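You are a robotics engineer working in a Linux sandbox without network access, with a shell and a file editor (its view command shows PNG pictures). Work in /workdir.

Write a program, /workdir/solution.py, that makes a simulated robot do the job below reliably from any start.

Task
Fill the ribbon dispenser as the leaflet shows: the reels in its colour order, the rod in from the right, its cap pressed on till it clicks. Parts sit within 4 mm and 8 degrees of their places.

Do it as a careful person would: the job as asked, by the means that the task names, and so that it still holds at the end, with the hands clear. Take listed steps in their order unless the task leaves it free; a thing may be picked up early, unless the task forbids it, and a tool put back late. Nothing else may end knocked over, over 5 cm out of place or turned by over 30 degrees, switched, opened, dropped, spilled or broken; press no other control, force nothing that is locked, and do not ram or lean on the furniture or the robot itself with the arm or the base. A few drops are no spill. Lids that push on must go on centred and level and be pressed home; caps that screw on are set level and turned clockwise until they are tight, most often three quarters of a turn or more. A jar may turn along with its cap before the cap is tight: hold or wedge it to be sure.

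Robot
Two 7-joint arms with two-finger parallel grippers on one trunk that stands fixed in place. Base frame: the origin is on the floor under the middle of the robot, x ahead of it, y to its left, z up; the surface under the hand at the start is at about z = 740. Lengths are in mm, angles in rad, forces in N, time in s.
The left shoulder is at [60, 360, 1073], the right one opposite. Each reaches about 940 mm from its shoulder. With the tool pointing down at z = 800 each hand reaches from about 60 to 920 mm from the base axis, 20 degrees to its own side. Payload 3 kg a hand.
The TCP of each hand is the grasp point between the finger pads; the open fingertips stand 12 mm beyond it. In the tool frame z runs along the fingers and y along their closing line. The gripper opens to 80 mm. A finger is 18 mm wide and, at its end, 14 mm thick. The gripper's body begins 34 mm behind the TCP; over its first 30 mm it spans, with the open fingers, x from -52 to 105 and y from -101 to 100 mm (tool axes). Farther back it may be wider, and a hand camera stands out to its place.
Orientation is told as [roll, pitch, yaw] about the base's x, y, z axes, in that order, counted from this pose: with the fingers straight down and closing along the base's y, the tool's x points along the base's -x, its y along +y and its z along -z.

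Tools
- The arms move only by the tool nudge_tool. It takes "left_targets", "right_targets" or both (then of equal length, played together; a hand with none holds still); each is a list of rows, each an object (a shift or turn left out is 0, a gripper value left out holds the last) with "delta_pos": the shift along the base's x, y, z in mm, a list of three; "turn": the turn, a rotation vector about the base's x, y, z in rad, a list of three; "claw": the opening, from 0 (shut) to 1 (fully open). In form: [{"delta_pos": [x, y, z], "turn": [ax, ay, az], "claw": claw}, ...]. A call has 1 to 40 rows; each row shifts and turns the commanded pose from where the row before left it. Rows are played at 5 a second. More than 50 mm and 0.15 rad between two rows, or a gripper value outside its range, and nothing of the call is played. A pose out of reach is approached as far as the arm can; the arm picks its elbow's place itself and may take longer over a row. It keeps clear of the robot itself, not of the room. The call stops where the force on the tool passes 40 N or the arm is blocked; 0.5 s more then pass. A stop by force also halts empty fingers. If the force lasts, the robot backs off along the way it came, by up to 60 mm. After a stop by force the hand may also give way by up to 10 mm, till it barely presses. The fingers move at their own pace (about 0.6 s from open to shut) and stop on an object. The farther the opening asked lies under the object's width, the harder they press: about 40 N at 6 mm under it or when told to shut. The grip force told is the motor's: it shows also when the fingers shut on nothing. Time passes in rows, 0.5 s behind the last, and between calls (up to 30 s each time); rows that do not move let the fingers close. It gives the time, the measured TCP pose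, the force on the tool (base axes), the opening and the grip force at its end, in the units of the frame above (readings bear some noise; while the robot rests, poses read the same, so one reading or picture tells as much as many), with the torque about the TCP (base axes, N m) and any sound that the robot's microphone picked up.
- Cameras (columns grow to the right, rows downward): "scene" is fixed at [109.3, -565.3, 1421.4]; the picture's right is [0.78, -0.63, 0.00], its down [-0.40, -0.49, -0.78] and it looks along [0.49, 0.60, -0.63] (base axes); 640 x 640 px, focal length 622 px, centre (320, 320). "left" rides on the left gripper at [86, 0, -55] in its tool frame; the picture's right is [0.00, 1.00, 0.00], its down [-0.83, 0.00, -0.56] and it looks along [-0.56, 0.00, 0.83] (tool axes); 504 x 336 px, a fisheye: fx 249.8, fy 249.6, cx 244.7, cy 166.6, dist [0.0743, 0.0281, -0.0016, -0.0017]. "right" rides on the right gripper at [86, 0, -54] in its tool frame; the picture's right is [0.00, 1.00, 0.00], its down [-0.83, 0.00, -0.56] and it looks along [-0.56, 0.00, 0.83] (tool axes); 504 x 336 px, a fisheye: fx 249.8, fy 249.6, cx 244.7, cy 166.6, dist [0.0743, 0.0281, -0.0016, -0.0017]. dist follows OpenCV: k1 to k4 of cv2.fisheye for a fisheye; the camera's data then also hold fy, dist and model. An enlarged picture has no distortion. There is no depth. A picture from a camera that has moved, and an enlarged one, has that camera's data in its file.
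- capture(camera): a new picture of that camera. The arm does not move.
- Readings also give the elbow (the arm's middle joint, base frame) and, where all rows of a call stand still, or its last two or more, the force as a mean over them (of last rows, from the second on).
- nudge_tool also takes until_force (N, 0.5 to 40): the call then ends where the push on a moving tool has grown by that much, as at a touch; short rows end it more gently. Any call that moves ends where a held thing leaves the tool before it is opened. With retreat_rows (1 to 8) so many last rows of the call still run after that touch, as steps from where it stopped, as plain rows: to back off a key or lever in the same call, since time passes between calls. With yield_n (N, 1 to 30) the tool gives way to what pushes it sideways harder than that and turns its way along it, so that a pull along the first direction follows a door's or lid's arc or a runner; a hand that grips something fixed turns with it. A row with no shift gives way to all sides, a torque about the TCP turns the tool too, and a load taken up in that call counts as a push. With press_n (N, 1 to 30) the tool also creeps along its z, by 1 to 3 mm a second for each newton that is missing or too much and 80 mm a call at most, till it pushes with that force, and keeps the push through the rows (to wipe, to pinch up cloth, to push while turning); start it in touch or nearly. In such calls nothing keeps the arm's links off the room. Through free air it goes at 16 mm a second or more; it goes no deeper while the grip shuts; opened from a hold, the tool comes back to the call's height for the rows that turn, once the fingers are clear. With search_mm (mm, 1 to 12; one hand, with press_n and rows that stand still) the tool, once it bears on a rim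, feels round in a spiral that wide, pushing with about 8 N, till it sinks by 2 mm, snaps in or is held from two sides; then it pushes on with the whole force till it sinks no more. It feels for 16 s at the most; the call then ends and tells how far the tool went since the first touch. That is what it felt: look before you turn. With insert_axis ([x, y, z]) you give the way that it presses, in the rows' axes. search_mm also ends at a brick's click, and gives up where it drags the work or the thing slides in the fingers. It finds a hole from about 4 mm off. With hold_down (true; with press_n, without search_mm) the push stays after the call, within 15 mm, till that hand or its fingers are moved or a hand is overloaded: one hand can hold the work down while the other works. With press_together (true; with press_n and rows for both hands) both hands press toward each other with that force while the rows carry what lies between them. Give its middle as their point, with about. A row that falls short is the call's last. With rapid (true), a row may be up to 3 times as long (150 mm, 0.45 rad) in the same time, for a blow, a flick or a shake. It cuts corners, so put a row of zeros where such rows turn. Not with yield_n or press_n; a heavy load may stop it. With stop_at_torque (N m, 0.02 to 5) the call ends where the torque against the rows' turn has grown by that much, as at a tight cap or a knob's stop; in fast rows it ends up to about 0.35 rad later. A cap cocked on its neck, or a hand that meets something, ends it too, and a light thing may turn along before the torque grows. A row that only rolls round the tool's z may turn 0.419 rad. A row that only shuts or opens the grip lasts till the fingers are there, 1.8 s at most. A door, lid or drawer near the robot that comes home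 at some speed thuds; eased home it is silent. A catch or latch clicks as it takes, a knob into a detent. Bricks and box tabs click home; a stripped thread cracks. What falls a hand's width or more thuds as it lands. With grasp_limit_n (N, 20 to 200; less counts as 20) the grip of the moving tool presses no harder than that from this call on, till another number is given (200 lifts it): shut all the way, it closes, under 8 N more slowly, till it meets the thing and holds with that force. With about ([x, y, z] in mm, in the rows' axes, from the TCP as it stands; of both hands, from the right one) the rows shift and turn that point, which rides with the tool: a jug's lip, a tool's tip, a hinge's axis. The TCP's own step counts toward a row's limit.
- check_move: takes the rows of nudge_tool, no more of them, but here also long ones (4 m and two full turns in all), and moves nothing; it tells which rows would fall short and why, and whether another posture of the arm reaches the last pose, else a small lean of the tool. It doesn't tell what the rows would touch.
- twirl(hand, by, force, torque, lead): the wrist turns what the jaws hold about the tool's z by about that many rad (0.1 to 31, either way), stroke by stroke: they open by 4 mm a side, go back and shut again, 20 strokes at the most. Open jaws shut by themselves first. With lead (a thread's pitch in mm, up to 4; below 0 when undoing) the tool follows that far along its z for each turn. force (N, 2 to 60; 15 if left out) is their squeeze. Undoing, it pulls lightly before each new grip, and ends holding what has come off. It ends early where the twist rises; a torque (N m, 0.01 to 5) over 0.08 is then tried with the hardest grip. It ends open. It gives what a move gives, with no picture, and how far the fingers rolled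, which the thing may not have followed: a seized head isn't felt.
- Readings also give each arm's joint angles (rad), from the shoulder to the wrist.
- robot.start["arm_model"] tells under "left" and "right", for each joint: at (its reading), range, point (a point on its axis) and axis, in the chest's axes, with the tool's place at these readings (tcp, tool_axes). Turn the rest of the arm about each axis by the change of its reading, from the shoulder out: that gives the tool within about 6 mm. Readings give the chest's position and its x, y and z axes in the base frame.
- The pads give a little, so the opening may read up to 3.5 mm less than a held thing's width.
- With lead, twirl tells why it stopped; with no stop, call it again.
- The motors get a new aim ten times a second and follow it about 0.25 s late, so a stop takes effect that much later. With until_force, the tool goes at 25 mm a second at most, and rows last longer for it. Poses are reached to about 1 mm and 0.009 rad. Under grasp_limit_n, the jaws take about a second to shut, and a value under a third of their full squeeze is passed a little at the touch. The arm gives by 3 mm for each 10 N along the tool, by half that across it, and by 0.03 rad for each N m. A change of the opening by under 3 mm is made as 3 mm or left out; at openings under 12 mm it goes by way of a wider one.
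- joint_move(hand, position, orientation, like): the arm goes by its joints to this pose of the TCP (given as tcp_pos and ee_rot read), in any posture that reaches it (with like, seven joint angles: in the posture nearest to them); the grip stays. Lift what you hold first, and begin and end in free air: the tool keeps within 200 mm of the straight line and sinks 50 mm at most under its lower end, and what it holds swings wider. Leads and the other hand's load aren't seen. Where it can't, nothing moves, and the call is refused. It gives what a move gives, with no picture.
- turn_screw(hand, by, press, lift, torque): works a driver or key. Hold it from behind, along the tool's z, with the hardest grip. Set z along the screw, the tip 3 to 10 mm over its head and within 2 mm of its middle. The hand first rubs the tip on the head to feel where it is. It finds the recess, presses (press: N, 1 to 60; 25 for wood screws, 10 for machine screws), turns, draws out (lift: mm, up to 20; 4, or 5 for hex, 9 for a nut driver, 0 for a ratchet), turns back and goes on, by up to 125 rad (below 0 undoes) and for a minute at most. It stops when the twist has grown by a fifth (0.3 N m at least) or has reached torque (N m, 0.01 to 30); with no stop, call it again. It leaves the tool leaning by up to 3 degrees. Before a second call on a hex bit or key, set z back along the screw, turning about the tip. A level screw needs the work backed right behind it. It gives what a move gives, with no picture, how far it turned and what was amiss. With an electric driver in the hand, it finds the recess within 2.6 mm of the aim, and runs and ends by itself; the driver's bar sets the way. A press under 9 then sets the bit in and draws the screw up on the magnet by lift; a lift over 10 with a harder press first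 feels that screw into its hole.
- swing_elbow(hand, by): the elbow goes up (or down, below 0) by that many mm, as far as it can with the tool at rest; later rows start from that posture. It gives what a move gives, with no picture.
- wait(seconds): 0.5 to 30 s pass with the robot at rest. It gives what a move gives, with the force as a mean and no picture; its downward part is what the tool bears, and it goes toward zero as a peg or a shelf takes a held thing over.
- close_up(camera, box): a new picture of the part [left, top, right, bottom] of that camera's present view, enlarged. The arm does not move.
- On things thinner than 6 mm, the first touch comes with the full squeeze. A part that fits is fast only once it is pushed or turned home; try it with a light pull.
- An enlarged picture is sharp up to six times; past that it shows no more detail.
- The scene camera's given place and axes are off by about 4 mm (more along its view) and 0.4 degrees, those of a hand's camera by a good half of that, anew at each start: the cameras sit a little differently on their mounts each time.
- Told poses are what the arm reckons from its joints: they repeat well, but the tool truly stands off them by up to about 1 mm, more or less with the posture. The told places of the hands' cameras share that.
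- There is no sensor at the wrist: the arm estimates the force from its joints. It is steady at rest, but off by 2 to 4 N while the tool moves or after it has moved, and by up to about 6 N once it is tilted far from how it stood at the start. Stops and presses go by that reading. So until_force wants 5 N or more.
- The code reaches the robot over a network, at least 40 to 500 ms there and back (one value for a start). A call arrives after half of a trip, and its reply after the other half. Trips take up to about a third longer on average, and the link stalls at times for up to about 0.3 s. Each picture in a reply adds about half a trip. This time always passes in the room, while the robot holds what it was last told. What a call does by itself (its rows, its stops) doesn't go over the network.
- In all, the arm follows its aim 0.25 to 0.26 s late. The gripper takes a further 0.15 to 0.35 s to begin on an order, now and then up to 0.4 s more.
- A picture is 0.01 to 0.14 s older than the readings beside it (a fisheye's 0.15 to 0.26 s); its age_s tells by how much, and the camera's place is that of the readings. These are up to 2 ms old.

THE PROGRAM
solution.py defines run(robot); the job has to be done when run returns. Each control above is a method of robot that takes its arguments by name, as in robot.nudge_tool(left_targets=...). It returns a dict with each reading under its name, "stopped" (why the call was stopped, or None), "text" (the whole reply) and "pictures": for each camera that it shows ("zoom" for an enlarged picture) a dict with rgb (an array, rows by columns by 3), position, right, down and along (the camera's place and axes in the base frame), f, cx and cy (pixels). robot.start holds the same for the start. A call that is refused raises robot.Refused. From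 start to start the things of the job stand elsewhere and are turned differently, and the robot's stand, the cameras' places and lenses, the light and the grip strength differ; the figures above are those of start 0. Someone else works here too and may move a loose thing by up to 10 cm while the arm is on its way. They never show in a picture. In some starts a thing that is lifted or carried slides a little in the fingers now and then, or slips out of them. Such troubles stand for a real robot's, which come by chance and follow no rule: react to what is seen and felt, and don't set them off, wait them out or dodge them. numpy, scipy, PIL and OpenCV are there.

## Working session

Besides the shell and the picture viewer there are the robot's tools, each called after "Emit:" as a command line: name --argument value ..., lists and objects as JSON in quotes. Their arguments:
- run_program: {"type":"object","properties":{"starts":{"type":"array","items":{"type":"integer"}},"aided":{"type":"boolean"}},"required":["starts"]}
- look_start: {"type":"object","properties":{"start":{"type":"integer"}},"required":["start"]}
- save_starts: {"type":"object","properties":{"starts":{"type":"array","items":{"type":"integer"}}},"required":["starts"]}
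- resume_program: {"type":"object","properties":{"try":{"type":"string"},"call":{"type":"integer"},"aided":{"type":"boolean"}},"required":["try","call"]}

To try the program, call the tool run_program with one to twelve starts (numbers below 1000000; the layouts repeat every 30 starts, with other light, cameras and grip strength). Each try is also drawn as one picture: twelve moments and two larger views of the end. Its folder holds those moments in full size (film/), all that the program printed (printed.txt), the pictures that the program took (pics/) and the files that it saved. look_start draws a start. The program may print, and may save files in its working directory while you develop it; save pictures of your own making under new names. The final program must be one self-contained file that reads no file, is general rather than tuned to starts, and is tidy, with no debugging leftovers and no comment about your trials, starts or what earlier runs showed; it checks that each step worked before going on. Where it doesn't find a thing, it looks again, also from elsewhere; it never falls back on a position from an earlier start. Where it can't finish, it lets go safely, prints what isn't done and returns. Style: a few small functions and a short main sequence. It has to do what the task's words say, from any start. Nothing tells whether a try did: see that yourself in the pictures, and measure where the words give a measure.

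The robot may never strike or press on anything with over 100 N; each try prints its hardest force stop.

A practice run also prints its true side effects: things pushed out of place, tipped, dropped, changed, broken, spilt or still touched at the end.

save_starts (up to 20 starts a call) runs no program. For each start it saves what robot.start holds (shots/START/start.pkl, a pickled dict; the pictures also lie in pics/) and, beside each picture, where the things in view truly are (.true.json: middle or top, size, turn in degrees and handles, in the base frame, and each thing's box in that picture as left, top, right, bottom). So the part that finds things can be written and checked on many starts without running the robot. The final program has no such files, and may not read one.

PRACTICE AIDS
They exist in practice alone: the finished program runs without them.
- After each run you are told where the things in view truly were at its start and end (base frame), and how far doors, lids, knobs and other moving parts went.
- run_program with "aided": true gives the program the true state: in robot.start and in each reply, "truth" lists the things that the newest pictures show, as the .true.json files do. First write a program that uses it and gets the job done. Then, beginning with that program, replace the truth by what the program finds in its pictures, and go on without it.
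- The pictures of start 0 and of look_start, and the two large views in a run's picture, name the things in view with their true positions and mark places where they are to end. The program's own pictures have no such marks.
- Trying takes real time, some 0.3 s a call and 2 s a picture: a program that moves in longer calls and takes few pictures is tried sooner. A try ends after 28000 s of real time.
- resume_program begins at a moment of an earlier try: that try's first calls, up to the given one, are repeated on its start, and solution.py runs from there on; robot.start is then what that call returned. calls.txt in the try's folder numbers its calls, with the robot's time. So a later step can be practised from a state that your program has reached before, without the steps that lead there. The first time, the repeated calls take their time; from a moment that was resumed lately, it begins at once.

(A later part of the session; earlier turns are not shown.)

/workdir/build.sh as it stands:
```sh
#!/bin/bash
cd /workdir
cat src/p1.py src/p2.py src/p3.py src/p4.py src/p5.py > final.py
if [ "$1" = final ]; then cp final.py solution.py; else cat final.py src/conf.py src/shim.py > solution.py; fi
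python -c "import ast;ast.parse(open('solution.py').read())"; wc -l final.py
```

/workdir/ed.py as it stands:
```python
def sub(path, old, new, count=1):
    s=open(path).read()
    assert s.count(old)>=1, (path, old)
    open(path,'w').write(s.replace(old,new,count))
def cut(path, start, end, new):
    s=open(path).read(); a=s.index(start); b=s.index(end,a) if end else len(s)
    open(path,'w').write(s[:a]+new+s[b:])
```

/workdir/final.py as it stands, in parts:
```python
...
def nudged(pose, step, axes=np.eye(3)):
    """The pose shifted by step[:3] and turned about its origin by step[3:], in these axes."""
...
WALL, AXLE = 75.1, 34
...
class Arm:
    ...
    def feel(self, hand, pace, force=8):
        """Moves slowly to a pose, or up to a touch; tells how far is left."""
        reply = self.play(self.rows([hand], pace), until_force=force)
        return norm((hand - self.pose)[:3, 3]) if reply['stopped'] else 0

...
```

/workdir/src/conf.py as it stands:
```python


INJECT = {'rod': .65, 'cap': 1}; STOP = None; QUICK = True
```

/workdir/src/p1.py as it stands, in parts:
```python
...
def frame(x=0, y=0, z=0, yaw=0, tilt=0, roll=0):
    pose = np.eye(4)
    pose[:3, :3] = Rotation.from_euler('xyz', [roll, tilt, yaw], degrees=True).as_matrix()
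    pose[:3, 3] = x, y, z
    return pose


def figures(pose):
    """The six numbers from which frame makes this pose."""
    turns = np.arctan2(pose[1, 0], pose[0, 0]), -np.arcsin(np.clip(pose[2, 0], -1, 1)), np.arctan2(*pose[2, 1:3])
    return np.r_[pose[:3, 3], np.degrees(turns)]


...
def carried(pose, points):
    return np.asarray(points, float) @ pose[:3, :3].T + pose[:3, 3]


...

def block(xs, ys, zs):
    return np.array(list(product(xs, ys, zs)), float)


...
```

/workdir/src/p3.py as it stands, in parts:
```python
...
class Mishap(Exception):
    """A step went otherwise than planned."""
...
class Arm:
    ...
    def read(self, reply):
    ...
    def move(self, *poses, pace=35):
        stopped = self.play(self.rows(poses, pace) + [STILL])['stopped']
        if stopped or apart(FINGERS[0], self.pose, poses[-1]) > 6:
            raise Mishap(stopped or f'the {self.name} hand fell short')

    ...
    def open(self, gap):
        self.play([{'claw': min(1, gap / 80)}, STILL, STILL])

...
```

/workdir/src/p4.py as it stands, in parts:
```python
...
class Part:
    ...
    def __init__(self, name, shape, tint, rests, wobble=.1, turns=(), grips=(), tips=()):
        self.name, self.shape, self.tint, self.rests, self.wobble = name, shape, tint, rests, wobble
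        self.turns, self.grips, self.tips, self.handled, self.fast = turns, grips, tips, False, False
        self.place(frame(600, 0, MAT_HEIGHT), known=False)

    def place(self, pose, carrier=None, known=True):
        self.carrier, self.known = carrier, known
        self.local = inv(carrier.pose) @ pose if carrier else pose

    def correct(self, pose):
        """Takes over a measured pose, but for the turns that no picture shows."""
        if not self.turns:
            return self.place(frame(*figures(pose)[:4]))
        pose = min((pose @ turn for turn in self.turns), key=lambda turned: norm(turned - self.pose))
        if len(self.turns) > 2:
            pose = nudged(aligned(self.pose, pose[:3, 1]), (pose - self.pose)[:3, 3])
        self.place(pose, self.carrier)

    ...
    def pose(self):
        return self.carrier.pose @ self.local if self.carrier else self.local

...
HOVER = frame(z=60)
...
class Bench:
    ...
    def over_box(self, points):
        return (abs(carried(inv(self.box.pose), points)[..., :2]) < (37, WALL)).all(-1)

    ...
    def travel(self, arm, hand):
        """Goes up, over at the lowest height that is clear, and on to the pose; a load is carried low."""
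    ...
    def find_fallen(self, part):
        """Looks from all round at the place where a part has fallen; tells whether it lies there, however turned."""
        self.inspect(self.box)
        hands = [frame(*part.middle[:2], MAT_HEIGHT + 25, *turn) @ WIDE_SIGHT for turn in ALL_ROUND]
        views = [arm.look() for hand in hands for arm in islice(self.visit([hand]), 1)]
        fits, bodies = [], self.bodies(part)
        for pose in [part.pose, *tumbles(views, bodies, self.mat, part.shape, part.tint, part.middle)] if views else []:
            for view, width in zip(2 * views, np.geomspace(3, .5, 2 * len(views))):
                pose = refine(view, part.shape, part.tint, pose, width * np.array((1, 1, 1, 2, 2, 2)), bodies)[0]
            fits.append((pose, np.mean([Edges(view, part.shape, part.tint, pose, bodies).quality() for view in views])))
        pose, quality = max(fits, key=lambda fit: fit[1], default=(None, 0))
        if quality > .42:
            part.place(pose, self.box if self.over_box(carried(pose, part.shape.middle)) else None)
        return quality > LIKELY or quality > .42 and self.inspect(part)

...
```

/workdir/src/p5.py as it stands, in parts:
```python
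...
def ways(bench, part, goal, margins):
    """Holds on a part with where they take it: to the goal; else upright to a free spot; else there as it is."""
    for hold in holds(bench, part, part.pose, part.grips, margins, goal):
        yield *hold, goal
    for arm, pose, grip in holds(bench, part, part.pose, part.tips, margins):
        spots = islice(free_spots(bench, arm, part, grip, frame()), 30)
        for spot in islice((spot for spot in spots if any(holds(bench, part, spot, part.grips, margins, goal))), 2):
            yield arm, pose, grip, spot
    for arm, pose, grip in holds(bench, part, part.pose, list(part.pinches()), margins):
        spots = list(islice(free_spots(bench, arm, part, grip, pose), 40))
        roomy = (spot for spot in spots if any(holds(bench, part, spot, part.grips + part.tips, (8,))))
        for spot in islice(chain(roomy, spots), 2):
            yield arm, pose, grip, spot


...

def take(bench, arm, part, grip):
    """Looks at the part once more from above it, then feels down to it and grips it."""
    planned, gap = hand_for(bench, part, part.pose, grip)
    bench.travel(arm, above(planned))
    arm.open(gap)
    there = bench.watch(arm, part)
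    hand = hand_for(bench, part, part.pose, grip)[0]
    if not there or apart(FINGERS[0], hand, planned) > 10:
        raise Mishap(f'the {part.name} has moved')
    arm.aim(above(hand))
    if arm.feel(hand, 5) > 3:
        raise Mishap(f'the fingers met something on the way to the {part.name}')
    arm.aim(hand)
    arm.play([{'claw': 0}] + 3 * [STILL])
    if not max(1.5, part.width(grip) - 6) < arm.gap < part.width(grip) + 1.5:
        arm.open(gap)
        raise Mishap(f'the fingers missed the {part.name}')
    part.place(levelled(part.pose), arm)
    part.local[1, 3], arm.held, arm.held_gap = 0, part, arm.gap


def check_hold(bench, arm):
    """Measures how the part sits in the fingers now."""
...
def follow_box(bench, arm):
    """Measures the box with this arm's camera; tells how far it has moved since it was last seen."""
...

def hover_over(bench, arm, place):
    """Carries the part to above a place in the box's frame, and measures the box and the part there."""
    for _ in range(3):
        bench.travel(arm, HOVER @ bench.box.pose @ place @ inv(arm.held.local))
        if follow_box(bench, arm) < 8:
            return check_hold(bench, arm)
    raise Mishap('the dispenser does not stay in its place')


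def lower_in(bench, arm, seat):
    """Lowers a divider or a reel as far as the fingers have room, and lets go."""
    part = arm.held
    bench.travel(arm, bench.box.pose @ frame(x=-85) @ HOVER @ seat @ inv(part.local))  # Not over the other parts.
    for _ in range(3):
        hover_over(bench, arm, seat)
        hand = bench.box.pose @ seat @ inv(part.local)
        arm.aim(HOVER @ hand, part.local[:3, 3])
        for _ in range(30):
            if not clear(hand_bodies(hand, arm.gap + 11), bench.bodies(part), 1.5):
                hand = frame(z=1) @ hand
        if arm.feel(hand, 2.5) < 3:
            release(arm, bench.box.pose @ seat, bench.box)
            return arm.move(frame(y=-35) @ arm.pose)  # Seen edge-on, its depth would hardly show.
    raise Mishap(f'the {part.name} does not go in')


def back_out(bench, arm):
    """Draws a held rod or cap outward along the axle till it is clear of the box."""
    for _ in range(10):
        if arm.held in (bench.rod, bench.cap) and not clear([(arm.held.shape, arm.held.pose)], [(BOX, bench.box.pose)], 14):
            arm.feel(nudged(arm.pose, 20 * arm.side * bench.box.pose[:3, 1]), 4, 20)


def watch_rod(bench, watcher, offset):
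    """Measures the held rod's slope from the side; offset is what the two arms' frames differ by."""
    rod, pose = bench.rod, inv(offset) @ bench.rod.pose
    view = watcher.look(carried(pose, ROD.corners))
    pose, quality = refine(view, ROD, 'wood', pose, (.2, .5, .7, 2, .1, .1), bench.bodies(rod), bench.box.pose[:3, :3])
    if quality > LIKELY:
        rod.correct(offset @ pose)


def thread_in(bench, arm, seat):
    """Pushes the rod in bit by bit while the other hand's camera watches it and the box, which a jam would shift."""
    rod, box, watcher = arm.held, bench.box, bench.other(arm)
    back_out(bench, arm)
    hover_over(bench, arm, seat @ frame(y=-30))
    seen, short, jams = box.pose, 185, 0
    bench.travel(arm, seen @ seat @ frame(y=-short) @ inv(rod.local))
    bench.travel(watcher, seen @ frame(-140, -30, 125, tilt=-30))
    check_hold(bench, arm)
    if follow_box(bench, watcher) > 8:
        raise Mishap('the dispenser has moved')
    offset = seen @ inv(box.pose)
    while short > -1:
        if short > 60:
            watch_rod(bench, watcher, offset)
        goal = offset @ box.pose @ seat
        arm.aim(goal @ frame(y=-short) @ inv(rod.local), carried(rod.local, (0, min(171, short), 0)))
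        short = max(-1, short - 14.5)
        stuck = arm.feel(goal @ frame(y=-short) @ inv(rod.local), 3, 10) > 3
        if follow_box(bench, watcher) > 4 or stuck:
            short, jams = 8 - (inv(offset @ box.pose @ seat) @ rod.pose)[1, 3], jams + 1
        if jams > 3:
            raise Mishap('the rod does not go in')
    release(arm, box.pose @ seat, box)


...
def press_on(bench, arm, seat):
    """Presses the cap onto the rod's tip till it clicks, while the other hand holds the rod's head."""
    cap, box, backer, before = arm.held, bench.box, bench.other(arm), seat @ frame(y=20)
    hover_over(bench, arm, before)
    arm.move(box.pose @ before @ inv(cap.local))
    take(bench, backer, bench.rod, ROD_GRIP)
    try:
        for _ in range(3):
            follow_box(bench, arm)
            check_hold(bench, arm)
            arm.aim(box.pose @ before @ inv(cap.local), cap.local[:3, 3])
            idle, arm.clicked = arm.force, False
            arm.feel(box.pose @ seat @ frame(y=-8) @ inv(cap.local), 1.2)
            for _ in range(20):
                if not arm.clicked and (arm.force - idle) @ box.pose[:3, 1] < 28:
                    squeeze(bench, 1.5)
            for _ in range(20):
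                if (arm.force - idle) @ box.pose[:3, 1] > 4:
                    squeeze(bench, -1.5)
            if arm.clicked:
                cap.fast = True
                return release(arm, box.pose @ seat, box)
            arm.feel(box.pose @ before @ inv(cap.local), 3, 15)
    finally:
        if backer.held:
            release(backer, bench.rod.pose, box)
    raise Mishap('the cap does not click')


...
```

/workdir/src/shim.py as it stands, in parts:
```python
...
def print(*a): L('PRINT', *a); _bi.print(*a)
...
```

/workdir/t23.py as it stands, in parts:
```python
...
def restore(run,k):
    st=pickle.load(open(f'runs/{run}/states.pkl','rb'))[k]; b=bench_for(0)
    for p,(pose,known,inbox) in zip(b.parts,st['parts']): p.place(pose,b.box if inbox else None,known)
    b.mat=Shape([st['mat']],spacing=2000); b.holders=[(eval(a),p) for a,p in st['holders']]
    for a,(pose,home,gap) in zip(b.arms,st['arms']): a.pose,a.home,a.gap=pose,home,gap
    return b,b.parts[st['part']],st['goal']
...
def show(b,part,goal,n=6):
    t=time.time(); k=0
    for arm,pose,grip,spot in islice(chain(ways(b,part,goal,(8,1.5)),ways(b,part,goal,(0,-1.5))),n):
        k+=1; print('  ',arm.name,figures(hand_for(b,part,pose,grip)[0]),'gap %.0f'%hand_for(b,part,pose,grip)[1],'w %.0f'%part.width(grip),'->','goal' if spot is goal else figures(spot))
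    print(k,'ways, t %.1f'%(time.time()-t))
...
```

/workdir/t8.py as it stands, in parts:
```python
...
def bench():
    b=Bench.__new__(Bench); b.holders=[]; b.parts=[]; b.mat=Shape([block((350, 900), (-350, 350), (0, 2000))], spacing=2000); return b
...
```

```bash
cd /workdir && sed -i 's/part.grips + part.tips, (8,)/[*part.grips, *part.tips], (8,)/' src/p5.py && for s in 30 31 34 36 38 39 40 42 51 45; do echo == $s; sed -n '/PLAN rod/,$p' runs/023_start$s/log.txt | grep "INJECT\|FALLEN\|PLAN\|PRINT Mis\|heard: th" | cut -c1-190; done
```

```text
== 30
[484 t798 cpu66] PLAN rod right hand [ 536.4 -312.2  765.3  -89.8   45.    -0.2] to [ 660.9 -116.   783.8  -89.7   45.     0. ] final w 22
[495 t817 cpu66] INJECT rod row 5 of 14 hand in box frame [ -42.6 -176.9   89.1] []
[497 t823 cpu66] PRINT Mishap: the rod slipped from the fingers
[518 t851 cpu86] FALLEN True [ -56.  -200.9   10.3    5.6  -48.8   -4. ] err [ 0.7 -0.5 -1.3] (y5.0 t92)
[519 t851 cpu86] PLAN rod right hand [ 606.  -233.3  766.3  -83.3   44.9    5.4] to [ 661.1 -116.1  784.   -89.7   45.     0. ] final w 22
[607 t972 cpu89] PLAN cap left hand [ 615.  -134.   765.    -0.2  -29.    -0. ] to [660.8  68.2 781.7  90.4  61.    0. ] final w 22
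[617 t986 cpu89] INJECT cap row 13 of 30 hand in box frame [-22.3  10.3 101.3] []
[618 t993 cpu89] nudge_tool ['left_targets'] heard: thud ('left', [639.3, -13.0, 849.1], [1.8, 0.5, 0.0], 0.0)
[619 t994 cpu89] PRINT Mishap: the cap slipped from the fingers
[642 t1028 cpu106] FALLEN False [-25.1   6.2  95.6 -41.2   0.1  40.8] err [639.7 178.8 787.5] (y-25.0 t90)
== 31
[546 t929 cpu71] PLAN rod right hand [ 485.7 -212.3  765.5  -89.9   45.    -0.1] to [610.8 -16.5 784.6 -90.3  45.    0. ] final w 22
[555 t946 cpu71] INJECT rod row 9 of 14 hand in box frame [  -0.6 -121.6   96.4] []
[557 t952 cpu71] PRINT Mishap: the rod slipped from the fingers
[576 t976 cpu90] FALLEN False [  -0.3 -113.1   95.3   -0.     0.1    0.3] err [-133.6    9.6   91.7] (y25.0 t90)
[719 t1257 cpu169] PRINT Mishap: there is no way to take the rod
[744 t1312 cpu185] FALLEN True [ 166.8 -115.1    3.4   24.2    1.7    0.1] err [ 0.1  0.3 -0.5] (y25.0 t90)
[744 t1312 cpu186] PRINT Mishap: there is no way to take the rod
[769 t1368 cpu203] FALLEN True [ 166.7 -115.     3.5   24.3    2.4    0.2] err [-0.1  0.3 -0.3] (y25.0 t90)
== 34
[457 t751 cpu49] PLAN rod right hand [ 435.  -262.   765.4  -90.    45.    -0.2] to [559.6 -65.7 784.2 -89.9  45.    0. ] final w 22
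[471 t774 cpu49] INJECT rod row 5 of 12 hand in box frame [  -0.2 -277.3   96. ] []
[473 t780 cpu49] PRINT Mishap: the rod slipped from the fingers
[494 t808 cpu72] FALLEN True [   1.  -232.3   12.2  162.7   45.4  156.9] err [-0.5  1.1 -0.6] (y-85.0 t74)
== 36
[441 t739 cpu29] PLAN rod right hand [ 435.5 -412.   765.6  -90.    45.    -0. ] to [ 561.7 -214.1  784.9  -90.1   45.     0. ] final w 22
[529 t844 cpu31] PLAN cap left hand [ 393.  -103.6  765.3   -0.1  -29.     0. ] to [560.9 -29.8 782.4  89.9  61.    0. ] final w 22
[538 t857 cpu31] INJECT cap row 7 of 30 hand in box frame [-122.7   43.2   89. ] []
[540 t864 cpu31] PRINT Mishap: the cap slipped from the fingers
[564 t920 cpu52] FALLEN True [-155.6   30.3    8.6  -34.    -0.    90.1] err [0.7 0.8 0.4] (y163.0 t0)
[565 t920 cpu52] PLAN cap left hand [406.7 -90.2 764.9  -4.3 -29.    0. ] to [562.6 -29.7 782.8  89.7  61.    0. ] final w 22
== 38
[428 t782 cpu30] PLAN rod right hand [ 435.4 -412.9  764.9  -89.8   45.    -0.1] to [ 561.  -214.9  784.7  -89.9   45.     0. ] final w 22
[442 t807 cpu30] INJECT rod row 1 of 14 hand in box frame [-126.  -288.8   89.7] []
[444 t813 cpu30] PRINT Mishap: the rod slipped from the fingers
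[464 t847 cpu48] FALLEN True [-123.6 -278.9   15.5 -179.6  -62.2  179.8] err [ 0.6  0.2 -0.5] (y0.0 t90)
[465 t847 cpu48] PLAN rod right hand [ 436.1 -411.8  765.4  -91.9   45.    -3.1] to [ 559.5 -217.   784.   -90.    45.     0. ] final w 22
[559 t997 cpu51] PLAN cap left hand [482.8  -6.4 764.7  -2.9 -29.   -0. ] to [558.6 -31.7 781.7  90.3  61.    0. ] final w 22
[562 t1002 cpu51] PRINT Mishap: the cap has moved
[595 t1053 cpu72] FALLEN False [-76.8 115.8   8.8 -93.4  -0.   90. ] err [-3.2 79.6  0.2] (y86.0 t0)
[602 t1085 cpu73] PLAN cap left hand [486.1 -85.3 765.5  -0.5 -29.    0. ] to [559.8 -30.  782.4  90.5  61.    0. ] final w 22
[612 t1102 cpu73] INJECT cap row 6 of 30 hand in box frame [-58.   53.8  89.5] []
[614 t1108 cpu73] PRINT Mishap: the cap slipped from the fingers
[640 t1172 cpu93] FALLEN True [-76.8  43.1   9.6 -51.6   0.   90. ] err [0.5 0.8 1.3] (y98.0 t0)
[641 t1172 cpu93] PLAN cap left hand [483.5 -79.2 765.8  -6.1 -29.   -0. ] to [559.9 -30.  782.7  90.5  61.    0. ] final w 22
== 39
[478 t898 cpu55] PLAN rod right hand [ 485.5 -362.5  765.6  -90.1   45.    -0.1] to [ 611.  -165.9  784.1  -89.9   45.     0. ] final w 22
[492 t923 cpu55] INJECT rod row 0 of 12 hand in box frame [   0.5 -152.7   95.8] []
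[494 t930 cpu55] PRINT Mishap: the rod slipped from the fingers
[515 t963 cpu75] FALLEN True [   1.7 -136.8   12.  -145.9  -35.9  131.6] err [ 0.5 -0.5  0.2] (y-90.0 t53)
== 40
[430 t779 cpu29] PLAN rod right hand [ 433.9 -212.5  764.9  -90.    45.    -0. ] to [560.1 -17.1 784.4 -90.   45.    0. ] final w 22
[442 t802 cpu29] INJECT rod row 10 of 14 hand in box frame [   0.  -121.8   95.4] []
[444 t809 cpu29] PRINT Mishap: the rod slipped from the fingers
[463 t835 cpu49] FALLEN True [   1.  -112.8   64.5  179.1   -2.2  179.7] err [-1.   0.3  0.3] (y-11.0 t90)
[464 t835 cpu49] PLAN rod right hand [559.5 -45.6 814.9 -93.2  45.   -3.1] to [558.6 -17.  784.4 -90.1  45.    0. ] final w 22
[559 t990 cpu51] PLAN cap left hand [372.5 167.7 765.   60.2 -29.    0. ] to [559.2 167.5 782.1  89.4  61.    0. ] final w 22
[567 t1005 cpu51] INJECT cap row 3 of 24 hand in box frame [-153.4   92.3   66.4] []
[569 t1011 cpu51] PRINT Mishap: the cap slipped from the fingers
[593 t1055 cpu69] FALLEN False [-154.9   91.4   59.1  -24.     0.2   74.1] err [29.2 12.4 50.4] (y59.0 t0)
[602 t1090 cpu70] PLAN cap left hand [375.  156.1 765.   61.4 -29.    0. ] to [560.1 167.2 782.2  89.5  61.    0. ] final w 22
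== 42
[436 t694 cpu30] PLAN rod right hand [ 486.3 -313.1  765.1  -89.8   45.     0. ] to [ 609.6 -116.5  784.4  -89.9   45.     0. ] final w 22
[448 t714 cpu30] INJECT rod row 6 of 12 hand in box frame [  -0.1 -277.7   66.4] []
[450 t721 cpu30] PRINT Mishap: the rod slipped from the fingers
[471 t749 cpu51] FALLEN True [   0.1 -264.6   10.7  172.6  -68.1 -172.5] err [ 1.5 -0.8 -1.7] (y118.0 t92)
== 51
[506 t943 cpu69] PLAN rod right hand [ 486.7 -362.9  764.7  -89.6   45.    -0.1] to [ 610.3 -165.1  784.4  -90.    45.     0. ] final w 22
[518 t966 cpu69] INJECT rod row 1 of 14 hand in box frame [-124.6 -289.4   88.5] []
[520 t971 cpu69] PRINT Mishap: the rod slipped from the fingers
[540 t1008 cpu87] FALLEN True [-163.1 -275.9   10.   -13.8   27.9    2.9] err [ 0.8  0.3 -1.1] (y-11.0 t88)
[541 t1008 cpu87] PLAN rod right hand [ 445.7 -357.6  764.8 -103.    45.     2.9] to [ 610.7 -165.8  784.2  -89.9   45.     0. ] final w 22
[637 t1160 cpu89] PLAN cap left hand [448.3 -36.1 764.9   0.3 -29.    0. ] to [611.   19.6 782.   90.5  61.    0. ] final w 22
[649 t1179 cpu89] INJECT cap row 3 of 30 hand in box frame [-148.8   44.8   89.2] []
[651 t1186 cpu89] PRINT Mishap: the cap slipped from the fingers
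[679 t1255 cpu111] FALLEN True [-165.    37.5    9.5  -25.1   -0.    90. ] err [-0.5  0.7  0.7] (y-90.0 t0)
[680 t1255 cpu111] PLAN cap left hand [446.5 -35.3 765.2   5.4 -29.   -0. ] to [611.1  20.1 782.2  90.5  61.    0. ] final w 22
== 45
[434 t798 cpu29] PLAN rod right hand [ 435.3 -362.   765.8  -90.    45.     0. ] to [ 559.5 -167.7  784.8  -90.3   45.     0. ] final w 22
[445 t820 cpu30] INJECT rod row 9 of 14 hand in box frame [   0.1 -121.8   95.7] []
[447 t827 cpu30] PRINT Mishap: the rod slipped from the fingers
[466 t854 cpu49] FALLEN False [   0.  -113.7   94.9   -0.1    0.1    0.4] err [-4.7 -0.3 30.4] (y179.0 t90)
```

```bash
cd /workdir && cat > e4.py <<'EOF'
from ed import *
sub('src/p1.py', 'def block(xs', '''def unspun(pose):
    """The pose turned about its y axis so that its x axis is level."""
    x, y, z = pose[:3, 1]
    return frame(*pose[:3, 3], np.degrees(np.arctan2(-x, y)), 0, np.degrees(np.arctan2(z, np.hypot(x, y))))


def block(xs''')
sub('src/p3.py', "        self.turns, self.grips, self.tips, self.handled, self.fast = turns, grips, tips, False, False\n",
 "        self.turns, self.grips, self.tips, self.is_round = turns, grips, tips, len(turns) > 2\n        self.handled = self.fast = False\n")
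sub('src/p3.py', "if len(self.turns) > 2:", "if self.is_round:")
sub('src/p4.py', "            part.place(pose, self.box if self.over_box(carried(pose, part.shape.middle)) else None)",
 "            carrier = self.box if self.over_box(carried(pose, part.shape.middle)) else None\n            part.place(unspun(pose) if part.is_round else pose, carrier)")
cut('src/p5.py', 'def hover_over(', 'def lower_in(', '''def hold_at(bench, arm, place):
    """Carries the part to a place in the box's frame, and measures the box and the part there."""
    for _ in range(3):
        bench.travel(arm, bench.box.pose @ place @ inv(arm.held.local))
        if follow_box(bench, arm) < 8:
            return check_hold(bench, arm)
    raise Mishap('the dispenser does not stay in its place')


''')
sub('src/p5.py', "hover_over(bench, arm, seat)\n", "hold_at(bench, arm, HOVER @ seat)\n")
sub('src/p5.py', "    hover_over(bench, arm, seat @ frame(y=-30))\n", "")
sub('src/p5.py', """    hover_over(bench, arm, before)
    arm.move(box.pose @ before @ inv(cap.local))
""", """    hold_at(bench, arm, frame(-80, 20) @ before)  # Round the box, not over it.
    bench.travel(arm, box.pose @ before @ inv(cap.local))
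""")
sub('src/p5.py', """        take(bench, arm, part, grip)
        if spot is goal:""", """        if spot is goal and part is bench.rod:  # With the rod before its hole, this hand will not see the box.
            bench.travel(arm, HOVER @ goal @ grip)
            follow_box(bench, arm)
        take(bench, arm, part, grip)
        if spot is goal:""")
EOF
python e4.py && ./build.sh && cat > t29.py <<'EOF'
exec(open('t23.py').read().split("if __name__")[0])
for s in 34,39,42,31:
    b,part,goal=restore(f'023_start{s}',-1); part.place(unspun(part.pose)); print(s,figures(part.pose)); show(b,part,goal,3)
EOF
python t29.py
```

```text
Traceback (most recent call last):
  File "/workdir/e4.py", line 9, in <module>
    sub('src/p3.py', "        self.turns, self.grips, self.tips, self.handled, self.fast = turns, grips, tips, False, False\n",
    ~~~^^^^^^^^^^^^^^^^^^^^^^^^^^^^^^^^^^^^^^^^^^^^^^^^^^^^^^^^^^^^^^^^^^^^^^^^^^^^^^^^^^^^^^^^^^^^^^^^^^^^^^^^^^^^^^^^^^^^^^^^
  File "/workdir/ed.py", line 3, in sub
    assert s.count(old)>=1, (path, old)
           ^^^^^^^^^^^^^^^
AssertionError: ('src/p3.py', '        self.turns, self.grips, self.tips, self.handled, self.fast = turns, grips, tips, False, False\n')
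python3.13: can't open file '/workdir/t29.py': [Errno 2] No such file or directory
```

```bash
cd /workdir && python - <<'EOF'
s=open('e4.py').read()
a=s.index("sub('src/p1.py'"); b=s.index("sub('src/p3.py'")
s=s[:a]+s[b:].replace("'src/p3.py'","'src/p4.py'")
open('e4.py','w').write(s)
EOF
python e4.py && ./build.sh && grep -c "def unspun" final.py; cat > t29.py <<'EOF'
exec(open('t23.py').read().split("if __name__")[0])
for s in 34,39,42,31:
    b,part,goal=restore(f'023_start{s}',-1); part.place(unspun(part.pose)); print(s,figures(part.pose)); show(b,part,goal,3)
EOF
python t29.py
```

```text
1218 final.py
1
34 [ 559.9 -206.8  760.1   -0.5   -0.    15.9]
   right [ 559.9 -207.5  769.2   89.5  -30.9    0. ] gap 38 w 22 -> [ 560.  -200.   760.3  -30.5   -0.    15.9]
   right [ 559.9 -207.5  769.2   89.5  -30.9    0. ] gap 38 w 22 -> [ 560.  -220.   760.3  -30.5   -0.    15.9]
   right [ 559.9 -207.5  769.2   89.5  -30.9   -0. ] gap 38 w 22 -> [ 560.  -200.   760.3   59.5   74.1   90. ]
3 ways, t 1.1
39 [ 612.3 -210.9  760.1    0.7   -0.    37.3]
   right [ 612.5 -223.   770.8  -89.3   52.3    0. ] gap 38 w 22 -> [ 580.  -240.   760.4  150.7   52.7   90. ]
   right [ 612.5 -223.   770.8  -89.3   52.3    0. ] gap 38 w 22 -> [ 600.  -240.   760.4  150.7   52.7   90. ]
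   right [ 612.5 -223.   770.8  -89.3   52.3    0. ] gap 38 w 22 -> [ 580.  -240.   760.4 -119.3    0.   142.7]
3 ways, t 1.2
42 [ 611.1 -289.7  758.3   -0.3   -0.    -2.8]
   right [ 611.  -297.7  764.1  -90.3   45.     0. ] gap 38 w 22 -> goal
   right [ 611.  -297.7  764.1  -90.3   45.     0. ] gap 38 w 22 -> goal
   right [ 611.1 -287.9  767.2   89.7  -15.    -0. ] gap 38 w 22 -> [ 620.  -300.   759.    -0.3   -0.    -0. ]
3 ways, t 0.6
31 [777.1 -40.6 751.5  24.2  -0.    0.2]
0 ways, t 1.0
```

```bash
cd /workdir && cat > e4.py <<'EOF'
from ed import *
cut('src/p5.py', 'def back_out(', 'def watch_rod(', '''def back_out(bench, arm):
    """Draws a held rod or cap outward till it is off the axle."""
    for _ in range(10 * (arm.held in (bench.rod, bench.cap))):
        local = inv(bench.box.pose) @ arm.held.pose
        x, y, z = carried(local, arm.held.shape.points).T
        if ((np.hypot(x, z - AXLE) < 8) & (abs(y) < WALL + 20)).any():
            arm.feel(nudged(arm.pose, 20 * np.sign(local[1, 3]) * bench.box.pose[:3, 1]), 4, 20)


''')
sub('src/p5.py', "    back_out(bench, arm)\n    seen,", "    seen,")
sub('src/p5.py', "        take(bench, arm, part, grip)\n        if spot is goal:", "        take(bench, arm, part, grip)\n        back_out(bench, arm)\n        if spot is goal:")
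EOF
python e4.py && printf "\n\nINJECT = {'rod': 1, 'cap': .7}; STOP = None; QUICK = True\n" > src/conf.py && ./build.sh
```

```text
1220 final.py
```

Emit:
run_program --starts '[60,61,64,69,72,78,88,86]' --aided true

```text
start 60: the program ran to its end; ended at 1010 s after 631 calls; force stops 0; side effects: none; picture: runs/024_start60/film.png
truly, at the start (base frame, mm): divider middle [535.0, 255.0, 771.0], turned -90.0 degrees; divider middle [535.0, 213.0, 771.0], turned -90.0 degrees; divider middle [535.0, 171.0, 771.0], turned -90.0 degrees; divider middle [535.0, 129.0, 771.0], turned -90.0 degrees; ribbon reel middle [741.0, -283.0, 758.0], turned 152.0 degrees; ribbon reel middle [745.0, 142.0, 758.0], turned 136.0 degrees; ribbon reel middle [635.0, 235.0, 758.0], turned -90.0 degrees; ribbon reel middle [713.0, -182.0, 758.0], turned -3.0 degrees; ribbon reel middle [742.0, 267.0, 758.0], turned -56.0 degrees; wooden rod middle [535.0, -223.0, 764.0], turned -85.0 degrees; end cap middle [615.0, -134.0, 757.0], turned 65.0 degrees; ribbon dispenser middle [660.0, -25.0, 775.0], turned -90.0 degrees; ribbon dispenser board middle [620.0, -25.0, 752.0], turned -90.0 degrees
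truly, at the end (base frame, mm): divider middle [661.0, -68.0, 777.0], turned -90.0 degrees; divider middle [661.0, -40.0, 777.0], turned -90.0 degrees; divider middle [661.0, -13.0, 777.0], turned -90.0 degrees; divider middle [661.0, 15.0, 777.0], turned -90.0 degrees; ribbon reel middle [660.0, 29.0, 782.0], turned 0.0 degrees; ribbon reel middle [662.0, 1.0, 782.0], turned 180.0 degrees; ribbon reel middle [662.0, -27.0, 782.0], turned 0.0 degrees; ribbon reel middle [660.0, -53.0, 782.0], turned -180.0 degrees; ribbon reel middle [661.0, -82.0, 782.0], turned -1.0 degrees; wooden rod middle [661.0, -30.0, 781.0], turned 180.0 degrees; end cap middle [661.0, 58.0, 781.0], turned 180.0 degrees
Mishap: the rod slipped from the fingers
Mishap: the cap slipped from the fingers
The dispenser is filled: red, yellow, green, blue, pink

start 61: the program ran to its end; ended at 1122 s after 673 calls; force stops 0; side effects: none; picture: runs/024_start61/film.png
truly, at the start (base frame, mm): divider middle [485.0, 355.0, 771.0], turned -90.0 degrees; divider middle [485.0, 313.0, 771.0], turned -90.0 degrees; divider middle [485.0, 271.0, 771.0], turned -90.0 degrees; divider middle [485.0, 229.0, 771.0], turned -90.0 degrees; ribbon reel middle [646.0, -183.0, 758.0], turned 111.0 degrees; ribbon reel middle [681.0, 266.0, 758.0], turned -109.0 degrees; ribbon reel middle [549.0, 420.0, 758.0], turned 140.0 degrees; ribbon reel middle [642.0, -84.0, 758.0], turned 56.0 degrees; ribbon reel middle [682.0, 358.0, 758.0], turned -151.0 degrees; wooden rod middle [485.0, -123.0, 764.0], turned -87.0 degrees; end cap middle [466.0, 96.0, 757.0], turned -112.0 degrees; ribbon dispenser board middle [570.0, 75.0, 752.0], turned -90.0 degrees; ribbon dispenser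 middle [610.0, 75.0, 775.0], turned -90.0 degrees
truly, at the end (base frame, mm): divider middle [612.0, 31.0, 777.0], turned -89.0 degrees; divider middle [612.0, 59.0, 777.0], turned -89.0 degrees; divider middle [611.0, 87.0, 777.0], turned -89.0 degrees; divider middle [611.0, 114.0, 777.0], turned -89.0 degrees; ribbon reel middle [612.0, 128.0, 782.0], turned 1.0 degrees; ribbon reel middle [610.0, 99.0, 782.0], turned 1.0 degrees; ribbon reel middle [612.0, 74.0, 782.0], turned 1.0 degrees; ribbon reel middle [611.0, 46.0, 782.0], turned 1.0 degrees; ribbon reel middle [611.0, 18.0, 782.0], turned 1.0 degrees; wooden rod middle [611.0, 69.0, 781.0], turned 1.0 degrees; end cap middle [610.0, 157.0, 781.0], turned 1.0 degrees
Mishap: the yellow reel slipped from the fingers
Mishap: the rod slipped from the fingers
Mishap: the cap slipped from the fingers
The dispenser is filled: red, yellow, green, blue, pink

start 64: the program ran to its end; ended at 1167 s after 684 calls; force stops 0; side effects: none; picture: runs/024_start64/film.png
truly, at the start (base frame, mm): divider middle [435.0, 305.0, 771.0], turned -90.0 degrees; divider middle [435.0, 263.0, 771.0], turned -90.0 degrees; divider middle [435.0, 221.0, 771.0], turned -90.0 degrees; divider middle [435.0, 179.0, 771.0], turned -90.0 degrees; ribbon reel middle [635.0, -245.0, 758.0], turned -90.0 degrees; ribbon reel middle [625.0, 195.0, 758.0], turned -90.0 degrees; ribbon reel middle [535.0, 285.0, 758.0], turned -90.0 degrees; ribbon reel middle [605.0, -102.0, 758.0], turned 38.0 degrees; ribbon reel middle [625.0, 295.0, 758.0], turned -90.0 degrees; wooden rod middle [435.0, -173.0, 764.0], turned -86.0 degrees; end cap middle [389.0, -23.0, 757.0], turned -177.0 degrees; ribbon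 dispenser leaflet middle [810.0, -39.0, 873.0], turned -85.0 degrees; ribbon dispenser middle [560.0, 25.0, 775.0], turned -90.0 degrees; ribbon dispenser board middle [520.0, 25.0, 752.0], turned -90.0 degrees
truly, at the end (base frame, mm): divider middle [560.0, -17.0, 777.0], turned -91.0 degrees; divider middle [560.0, 10.0, 777.0], turned -91.0 degrees; divider middle [561.0, 37.0, 777.0], turned -91.0 degrees; divider middle [562.0, 65.0, 777.0], turned -91.0 degrees; ribbon reel middle [563.0, 79.0, 782.0], turned 179.0 degrees; ribbon reel middle [562.0, 51.0, 782.0], turned 179.0 degrees; ribbon reel middle [562.0, 25.0, 782.0], turned -1.0 degrees; ribbon reel middle [561.0, -3.0, 782.0], turned 179.0 degrees; ribbon reel middle [559.0, -31.0, 782.0], turned -1.0 degrees; wooden rod middle [561.0, 20.0, 781.0], turned -1.0 degrees; end cap middle [562.0, 108.0, 781.0], turned -1.0 degrees
Mishap: the red reel has moved
Mishap: the rod slipped from the fingers
Mishap: the cap slipped from the fingers
The dispenser is filled: red, yellow, green, blue, pink

start 69: the program ran to its end; ended at 1305 s after 637 calls; force stops 0; side effects: none; picture: runs/024_start69/film.png
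truly, at the start (base frame, mm): divider middle [485.0, 205.0, 771.0], turned -90.0 degrees; divider middle [485.0, 163.0, 771.0], turned -90.0 degrees; divider middle [485.0, 121.0, 771.0], turned -90.0 degrees; divider middle [485.0, 79.0, 771.0], turned -90.0 degrees; ribbon reel middle [830.0, -341.0, 750.0], turned -66.0 degrees; ribbon reel middle [703.0, 68.0, 758.0], turned 85.0 degrees; ribbon reel middle [570.0, 252.0, 758.0], turned -122.0 degrees; ribbon reel middle [659.0, -199.0, 758.0], turned 68.0 degrees; ribbon reel middle [732.0, 253.0, 756.0], turned 29.0 degrees; wooden rod middle [485.0, -273.0, 764.0], turned -87.0 degrees; end cap middle [501.0, -17.0, 757.0], turned -80.0 degrees; ribbon dispenser middle [610.0, -75.0, 775.0], turned -90.0 degrees; ribbon dispenser board middle [570.0, -75.0, 752.0], turned -90.0 degrees; ribbon dispenser leaflet middle [891.0, -50.0, 873.0], turned -101.0 degrees
truly, at the end (base frame, mm): divider middle [610.0, -118.0, 777.0], turned -90.0 degrees; divider middle [610.0, -91.0, 777.0], turned -90.0 degrees; divider middle [611.0, -63.0, 777.0], turned -90.0 degrees; divider middle [610.0, -35.0, 777.0], turned -90.0 degrees; ribbon reel middle [612.0, -21.0, 782.0], turned 180.0 degrees; ribbon reel middle [612.0, -49.0, 782.0], turned 180.0 degrees; ribbon reel middle [610.0, -77.0, 782.0], turned 0.0 degrees; ribbon reel middle [611.0, -105.0, 782.0], turned -180.0 degrees; ribbon reel middle [609.0, -131.0, 782.0], turned -180.0 degrees; wooden rod middle [611.0, -80.0, 781.0], turned 0.0 degrees; end cap middle [611.0, 7.0, 781.0], turned 180.0 degrees
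Mishap: the rod slipped from the fingers
Mishap: the cap slipped from the fingers
The dispenser is filled: red, yellow, green, blue, pink

start 72: the program ran to its end; ended at 1263 s after 682 calls; force stops 0; side effects: none; picture: runs/024_start72/film.png
truly, at the start (base frame, mm): divider middle [485.0, 255.0, 771.0], turned -90.0 degrees; divider middle [485.0, 213.0, 771.0], turned -90.0 degrees; divider middle [485.0, 171.0, 771.0], turned -90.0 degrees; divider middle [485.0, 129.0, 771.0], turned -90.0 degrees; ribbon reel middle [685.0, -295.0, 758.0], turned -90.0 degrees; ribbon reel middle [669.0, 105.0, 758.0], turned 126.0 degrees; ribbon reel middle [649.0, 336.0, 756.0], turned -133.0 degrees; ribbon reel middle [685.0, -195.0, 758.0], turned -90.0 degrees; ribbon reel middle [675.0, 245.0, 758.0], turned -90.0 degrees; wooden rod middle [485.0, -223.0, 764.0], turned -85.0 degrees; end cap middle [409.0, 81.0, 753.0], turned -137.0 degrees; ribbon dispenser middle [610.0, -25.0, 775.0], turned -90.0 degrees; ribbon dispenser board middle [570.0, -25.0, 752.0], turned -90.0 degrees
truly, at the end (base frame, mm): divider middle [614.0, -67.0, 777.0], turned -89.0 degrees; divider middle [614.0, -39.0, 777.0], turned -89.0 degrees; divider middle [614.0, -11.0, 777.0], turned -89.0 degrees; divider middle [613.0, 16.0, 777.0], turned -89.0 degrees; ribbon reel middle [611.0, 29.0, 782.0], turned -178.0 degrees; ribbon reel middle [614.0, 2.0, 782.0], turned 1.0 degrees; ribbon reel middle [613.0, -25.0, 782.0], turned 1.0 degrees; ribbon reel middle [615.0, -52.0, 782.0], turned -179.0 degrees; ribbon reel middle [614.0, -81.0, 782.0], turned 1.0 degrees; wooden rod middle [614.0, -29.0, 781.0], turned 65.0 degrees; end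 cap middle [612.0, 59.0, 781.0], turned 1.0 degrees
Mishap: the green reel has moved
Mishap: the rod slipped from the fingers
Mishap: the cap slipped from the fingers
The dispenser is filled: red, yellow, green, blue, pink

start 78: the program ran to its end; ended at 1138 s after 655 calls; force stops 0; side effects: none; picture: runs/024_start78/film.png
truly, at the start (base frame, mm): divider middle [385.0, 255.0, 771.0], turned -90.0 degrees; divider middle [385.0, 213.0, 771.0], turned -90.0 degrees; divider middle [385.0, 171.0, 771.0], turned -90.0 degrees; divider middle [385.0, 129.0, 771.0], turned -90.0 degrees; ribbon reel middle [572.0, -277.0, 758.0], turned -84.0 degrees; ribbon reel middle [579.0, 128.0, 758.0], turned 101.0 degrees; ribbon reel middle [485.0, 235.0, 758.0], turned -90.0 degrees; ribbon reel middle [537.0, -156.0, 758.0], turned -39.0 degrees; ribbon reel middle [600.0, 322.0, 758.0], turned -28.0 degrees; wooden rod middle [385.0, -223.0, 764.0], turned -86.0 degrees; end cap middle [397.0, 92.0, 757.0], turned 119.0 degrees; ribbon dispenser middle [510.0, -25.0, 775.0], turned -90.0 degrees; ribbon dispenser board middle [470.0, -25.0, 752.0], turned -90.0 degrees; ribbon dispenser leaflet middle [746.0, -13.0, 873.0], turned -92.0 degrees
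truly, at the end (base frame, mm): divider middle [509.0, -65.0, 777.0], turned -91.0 degrees; divider middle [509.0, -37.0, 777.0], turned -91.0 degrees; divider middle [509.0, -10.0, 777.0], turned -91.0 degrees; divider middle [510.0, 18.0, 777.0], turned -91.0 degrees; ribbon reel middle [509.0, 32.0, 782.0], turned 180.0 degrees; ribbon reel middle [511.0, 3.0, 782.0], turned 179.0 degrees; ribbon reel middle [510.0, -24.0, 782.0], turned -1.0 degrees; ribbon reel middle [510.0, -51.0, 782.0], turned 179.0 degrees; ribbon reel middle [510.0, -79.0, 782.0], turned -1.0 degrees; wooden rod middle [509.0, -27.0, 781.0], turned -1.0 degrees; end cap middle [510.0, 61.0, 781.0], turned -1.0 degrees
Mishap: the rod slipped from the fingers
Mishap: the cap slipped from the fingers
The dispenser is filled: red, yellow, green, blue, pink

start 88: the program ran to its end; ended at 1743 s after 1045 calls; force stops 0; side effects: none; picture: runs/024_start88/film.png
truly, at the start (base frame, mm): divider middle [385.0, 155.0, 771.0], turned -90.0 degrees; divider middle [385.0, 113.0, 771.0], turned -90.0 degrees; divider middle [385.0, 71.0, 771.0], turned -90.0 degrees; divider middle [385.0, 29.0, 771.0], turned -90.0 degrees; ribbon reel middle [546.0, -394.0, 758.0], turned 139.0 degrees; ribbon reel middle [556.0, 23.0, 758.0], turned 140.0 degrees; ribbon reel middle [492.0, 200.0, 758.0], turned 136.0 degrees; ribbon reel middle [585.0, -295.0, 758.0], turned -90.0 degrees; ribbon reel middle [616.0, 168.0, 758.0], turned 28.0 degrees; wooden rod middle [385.0, -323.0, 764.0], turned -86.0 degrees; end cap middle [385.0, -35.0, 757.0], turned -76.0 degrees; ribbon dispenser leaflet middle [772.0, -118.0, 873.0], turned -81.0 degrees; ribbon dispenser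 middle [510.0, -125.0, 775.0], turned -90.0 degrees; ribbon dispenser board middle [470.0, -125.0, 752.0], turned -90.0 degrees
truly, at the end (base frame, mm): divider middle [512.0, -165.0, 777.0], turned -90.0 degrees; divider middle [512.0, -138.0, 777.0], turned -90.0 degrees; divider middle [511.0, -111.0, 777.0], turned -90.0 degrees; divider middle [511.0, -83.0, 777.0], turned -90.0 degrees; ribbon reel middle [512.0, -70.0, 782.0], turned 0.0 degrees; ribbon reel middle [510.0, -97.0, 782.0], turned 1.0 degrees; ribbon reel middle [512.0, -124.0, 782.0], turned -180.0 degrees; ribbon reel middle [510.0, -152.0, 782.0], turned -179.0 degrees; ribbon reel middle [511.0, -179.0, 782.0], turned 180.0 degrees; wooden rod middle [511.0, -127.0, 781.0], turned -73.0 degrees; end cap middle [441.0, 19.0, 757.0], turned -25.0 degrees
Mishap: the rod slipped from the fingers
Mishap: the cap slipped from the fingers
Mishap: the cap does not come to its place
Mishap: the cap does not come to its place
Mishap: the cap does not come to its place
Mishap: the cap does not come to its place
Mishap: the cap does not come to its place
Not done: cap

start 86: the program ran to its end; ended at 1282 s after 740 calls; force stops 0; side effects: none; picture: runs/024_start86/film.png
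truly, at the start (base frame, mm): divider middle [585.0, 355.0, 771.0], turned -90.0 degrees; divider middle [585.0, 313.0, 771.0], turned -90.0 degrees; divider middle [585.0, 271.0, 771.0], turned -90.0 degrees; divider middle [585.0, 229.0, 771.0], turned -90.0 degrees; ribbon reel middle [859.0, -178.0, 750.0], turned 7.0 degrees; ribbon reel middle [802.0, 200.0, 758.0], turned -163.0 degrees; ribbon reel middle [667.0, 407.0, 758.0], turned -173.0 degrees; ribbon reel middle [780.0, -57.0, 758.0], turned 101.0 degrees; ribbon reel middle [766.0, 408.0, 758.0], turned 141.0 degrees; wooden rod middle [585.0, -123.0, 764.0], turned -87.0 degrees; end cap middle [593.0, 169.0, 757.0], turned 149.0 degrees; ribbon dispenser board middle [670.0, 75.0, 752.0], turned -90.0 degrees; ribbon dispenser middle [710.0, 75.0, 775.0], turned -90.0 degrees
truly, at the end (base frame, mm): divider middle [711.0, 33.0, 777.0], turned -90.0 degrees; divider middle [711.0, 61.0, 777.0], turned -90.0 degrees; divider middle [710.0, 89.0, 777.0], turned 91.0 degrees; divider middle [710.0, 116.0, 777.0], turned -90.0 degrees; ribbon reel middle [709.0, 130.0, 782.0], turned 0.0 degrees; ribbon reel middle [712.0, 102.0, 782.0], turned 0.0 degrees; ribbon reel middle [709.0, 75.0, 782.0], turned -180.0 degrees; ribbon reel middle [709.0, 48.0, 782.0], turned 1.0 degrees; ribbon reel middle [711.0, 19.0, 782.0], turned 0.0 degrees; wooden rod middle [711.0, 72.0, 781.0], turned 0.0 degrees; end cap middle [710.0, 159.0, 781.0], turned -180.0 degrees
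Mishap: the divider slipped from the fingers
Mishap: the yellow reel slipped from the fingers
Mishap: the rod slipped from the fingers
Mishap: the cap slipped from the fingers
The dispenser is filled: red, yellow, green, blue, pink
```

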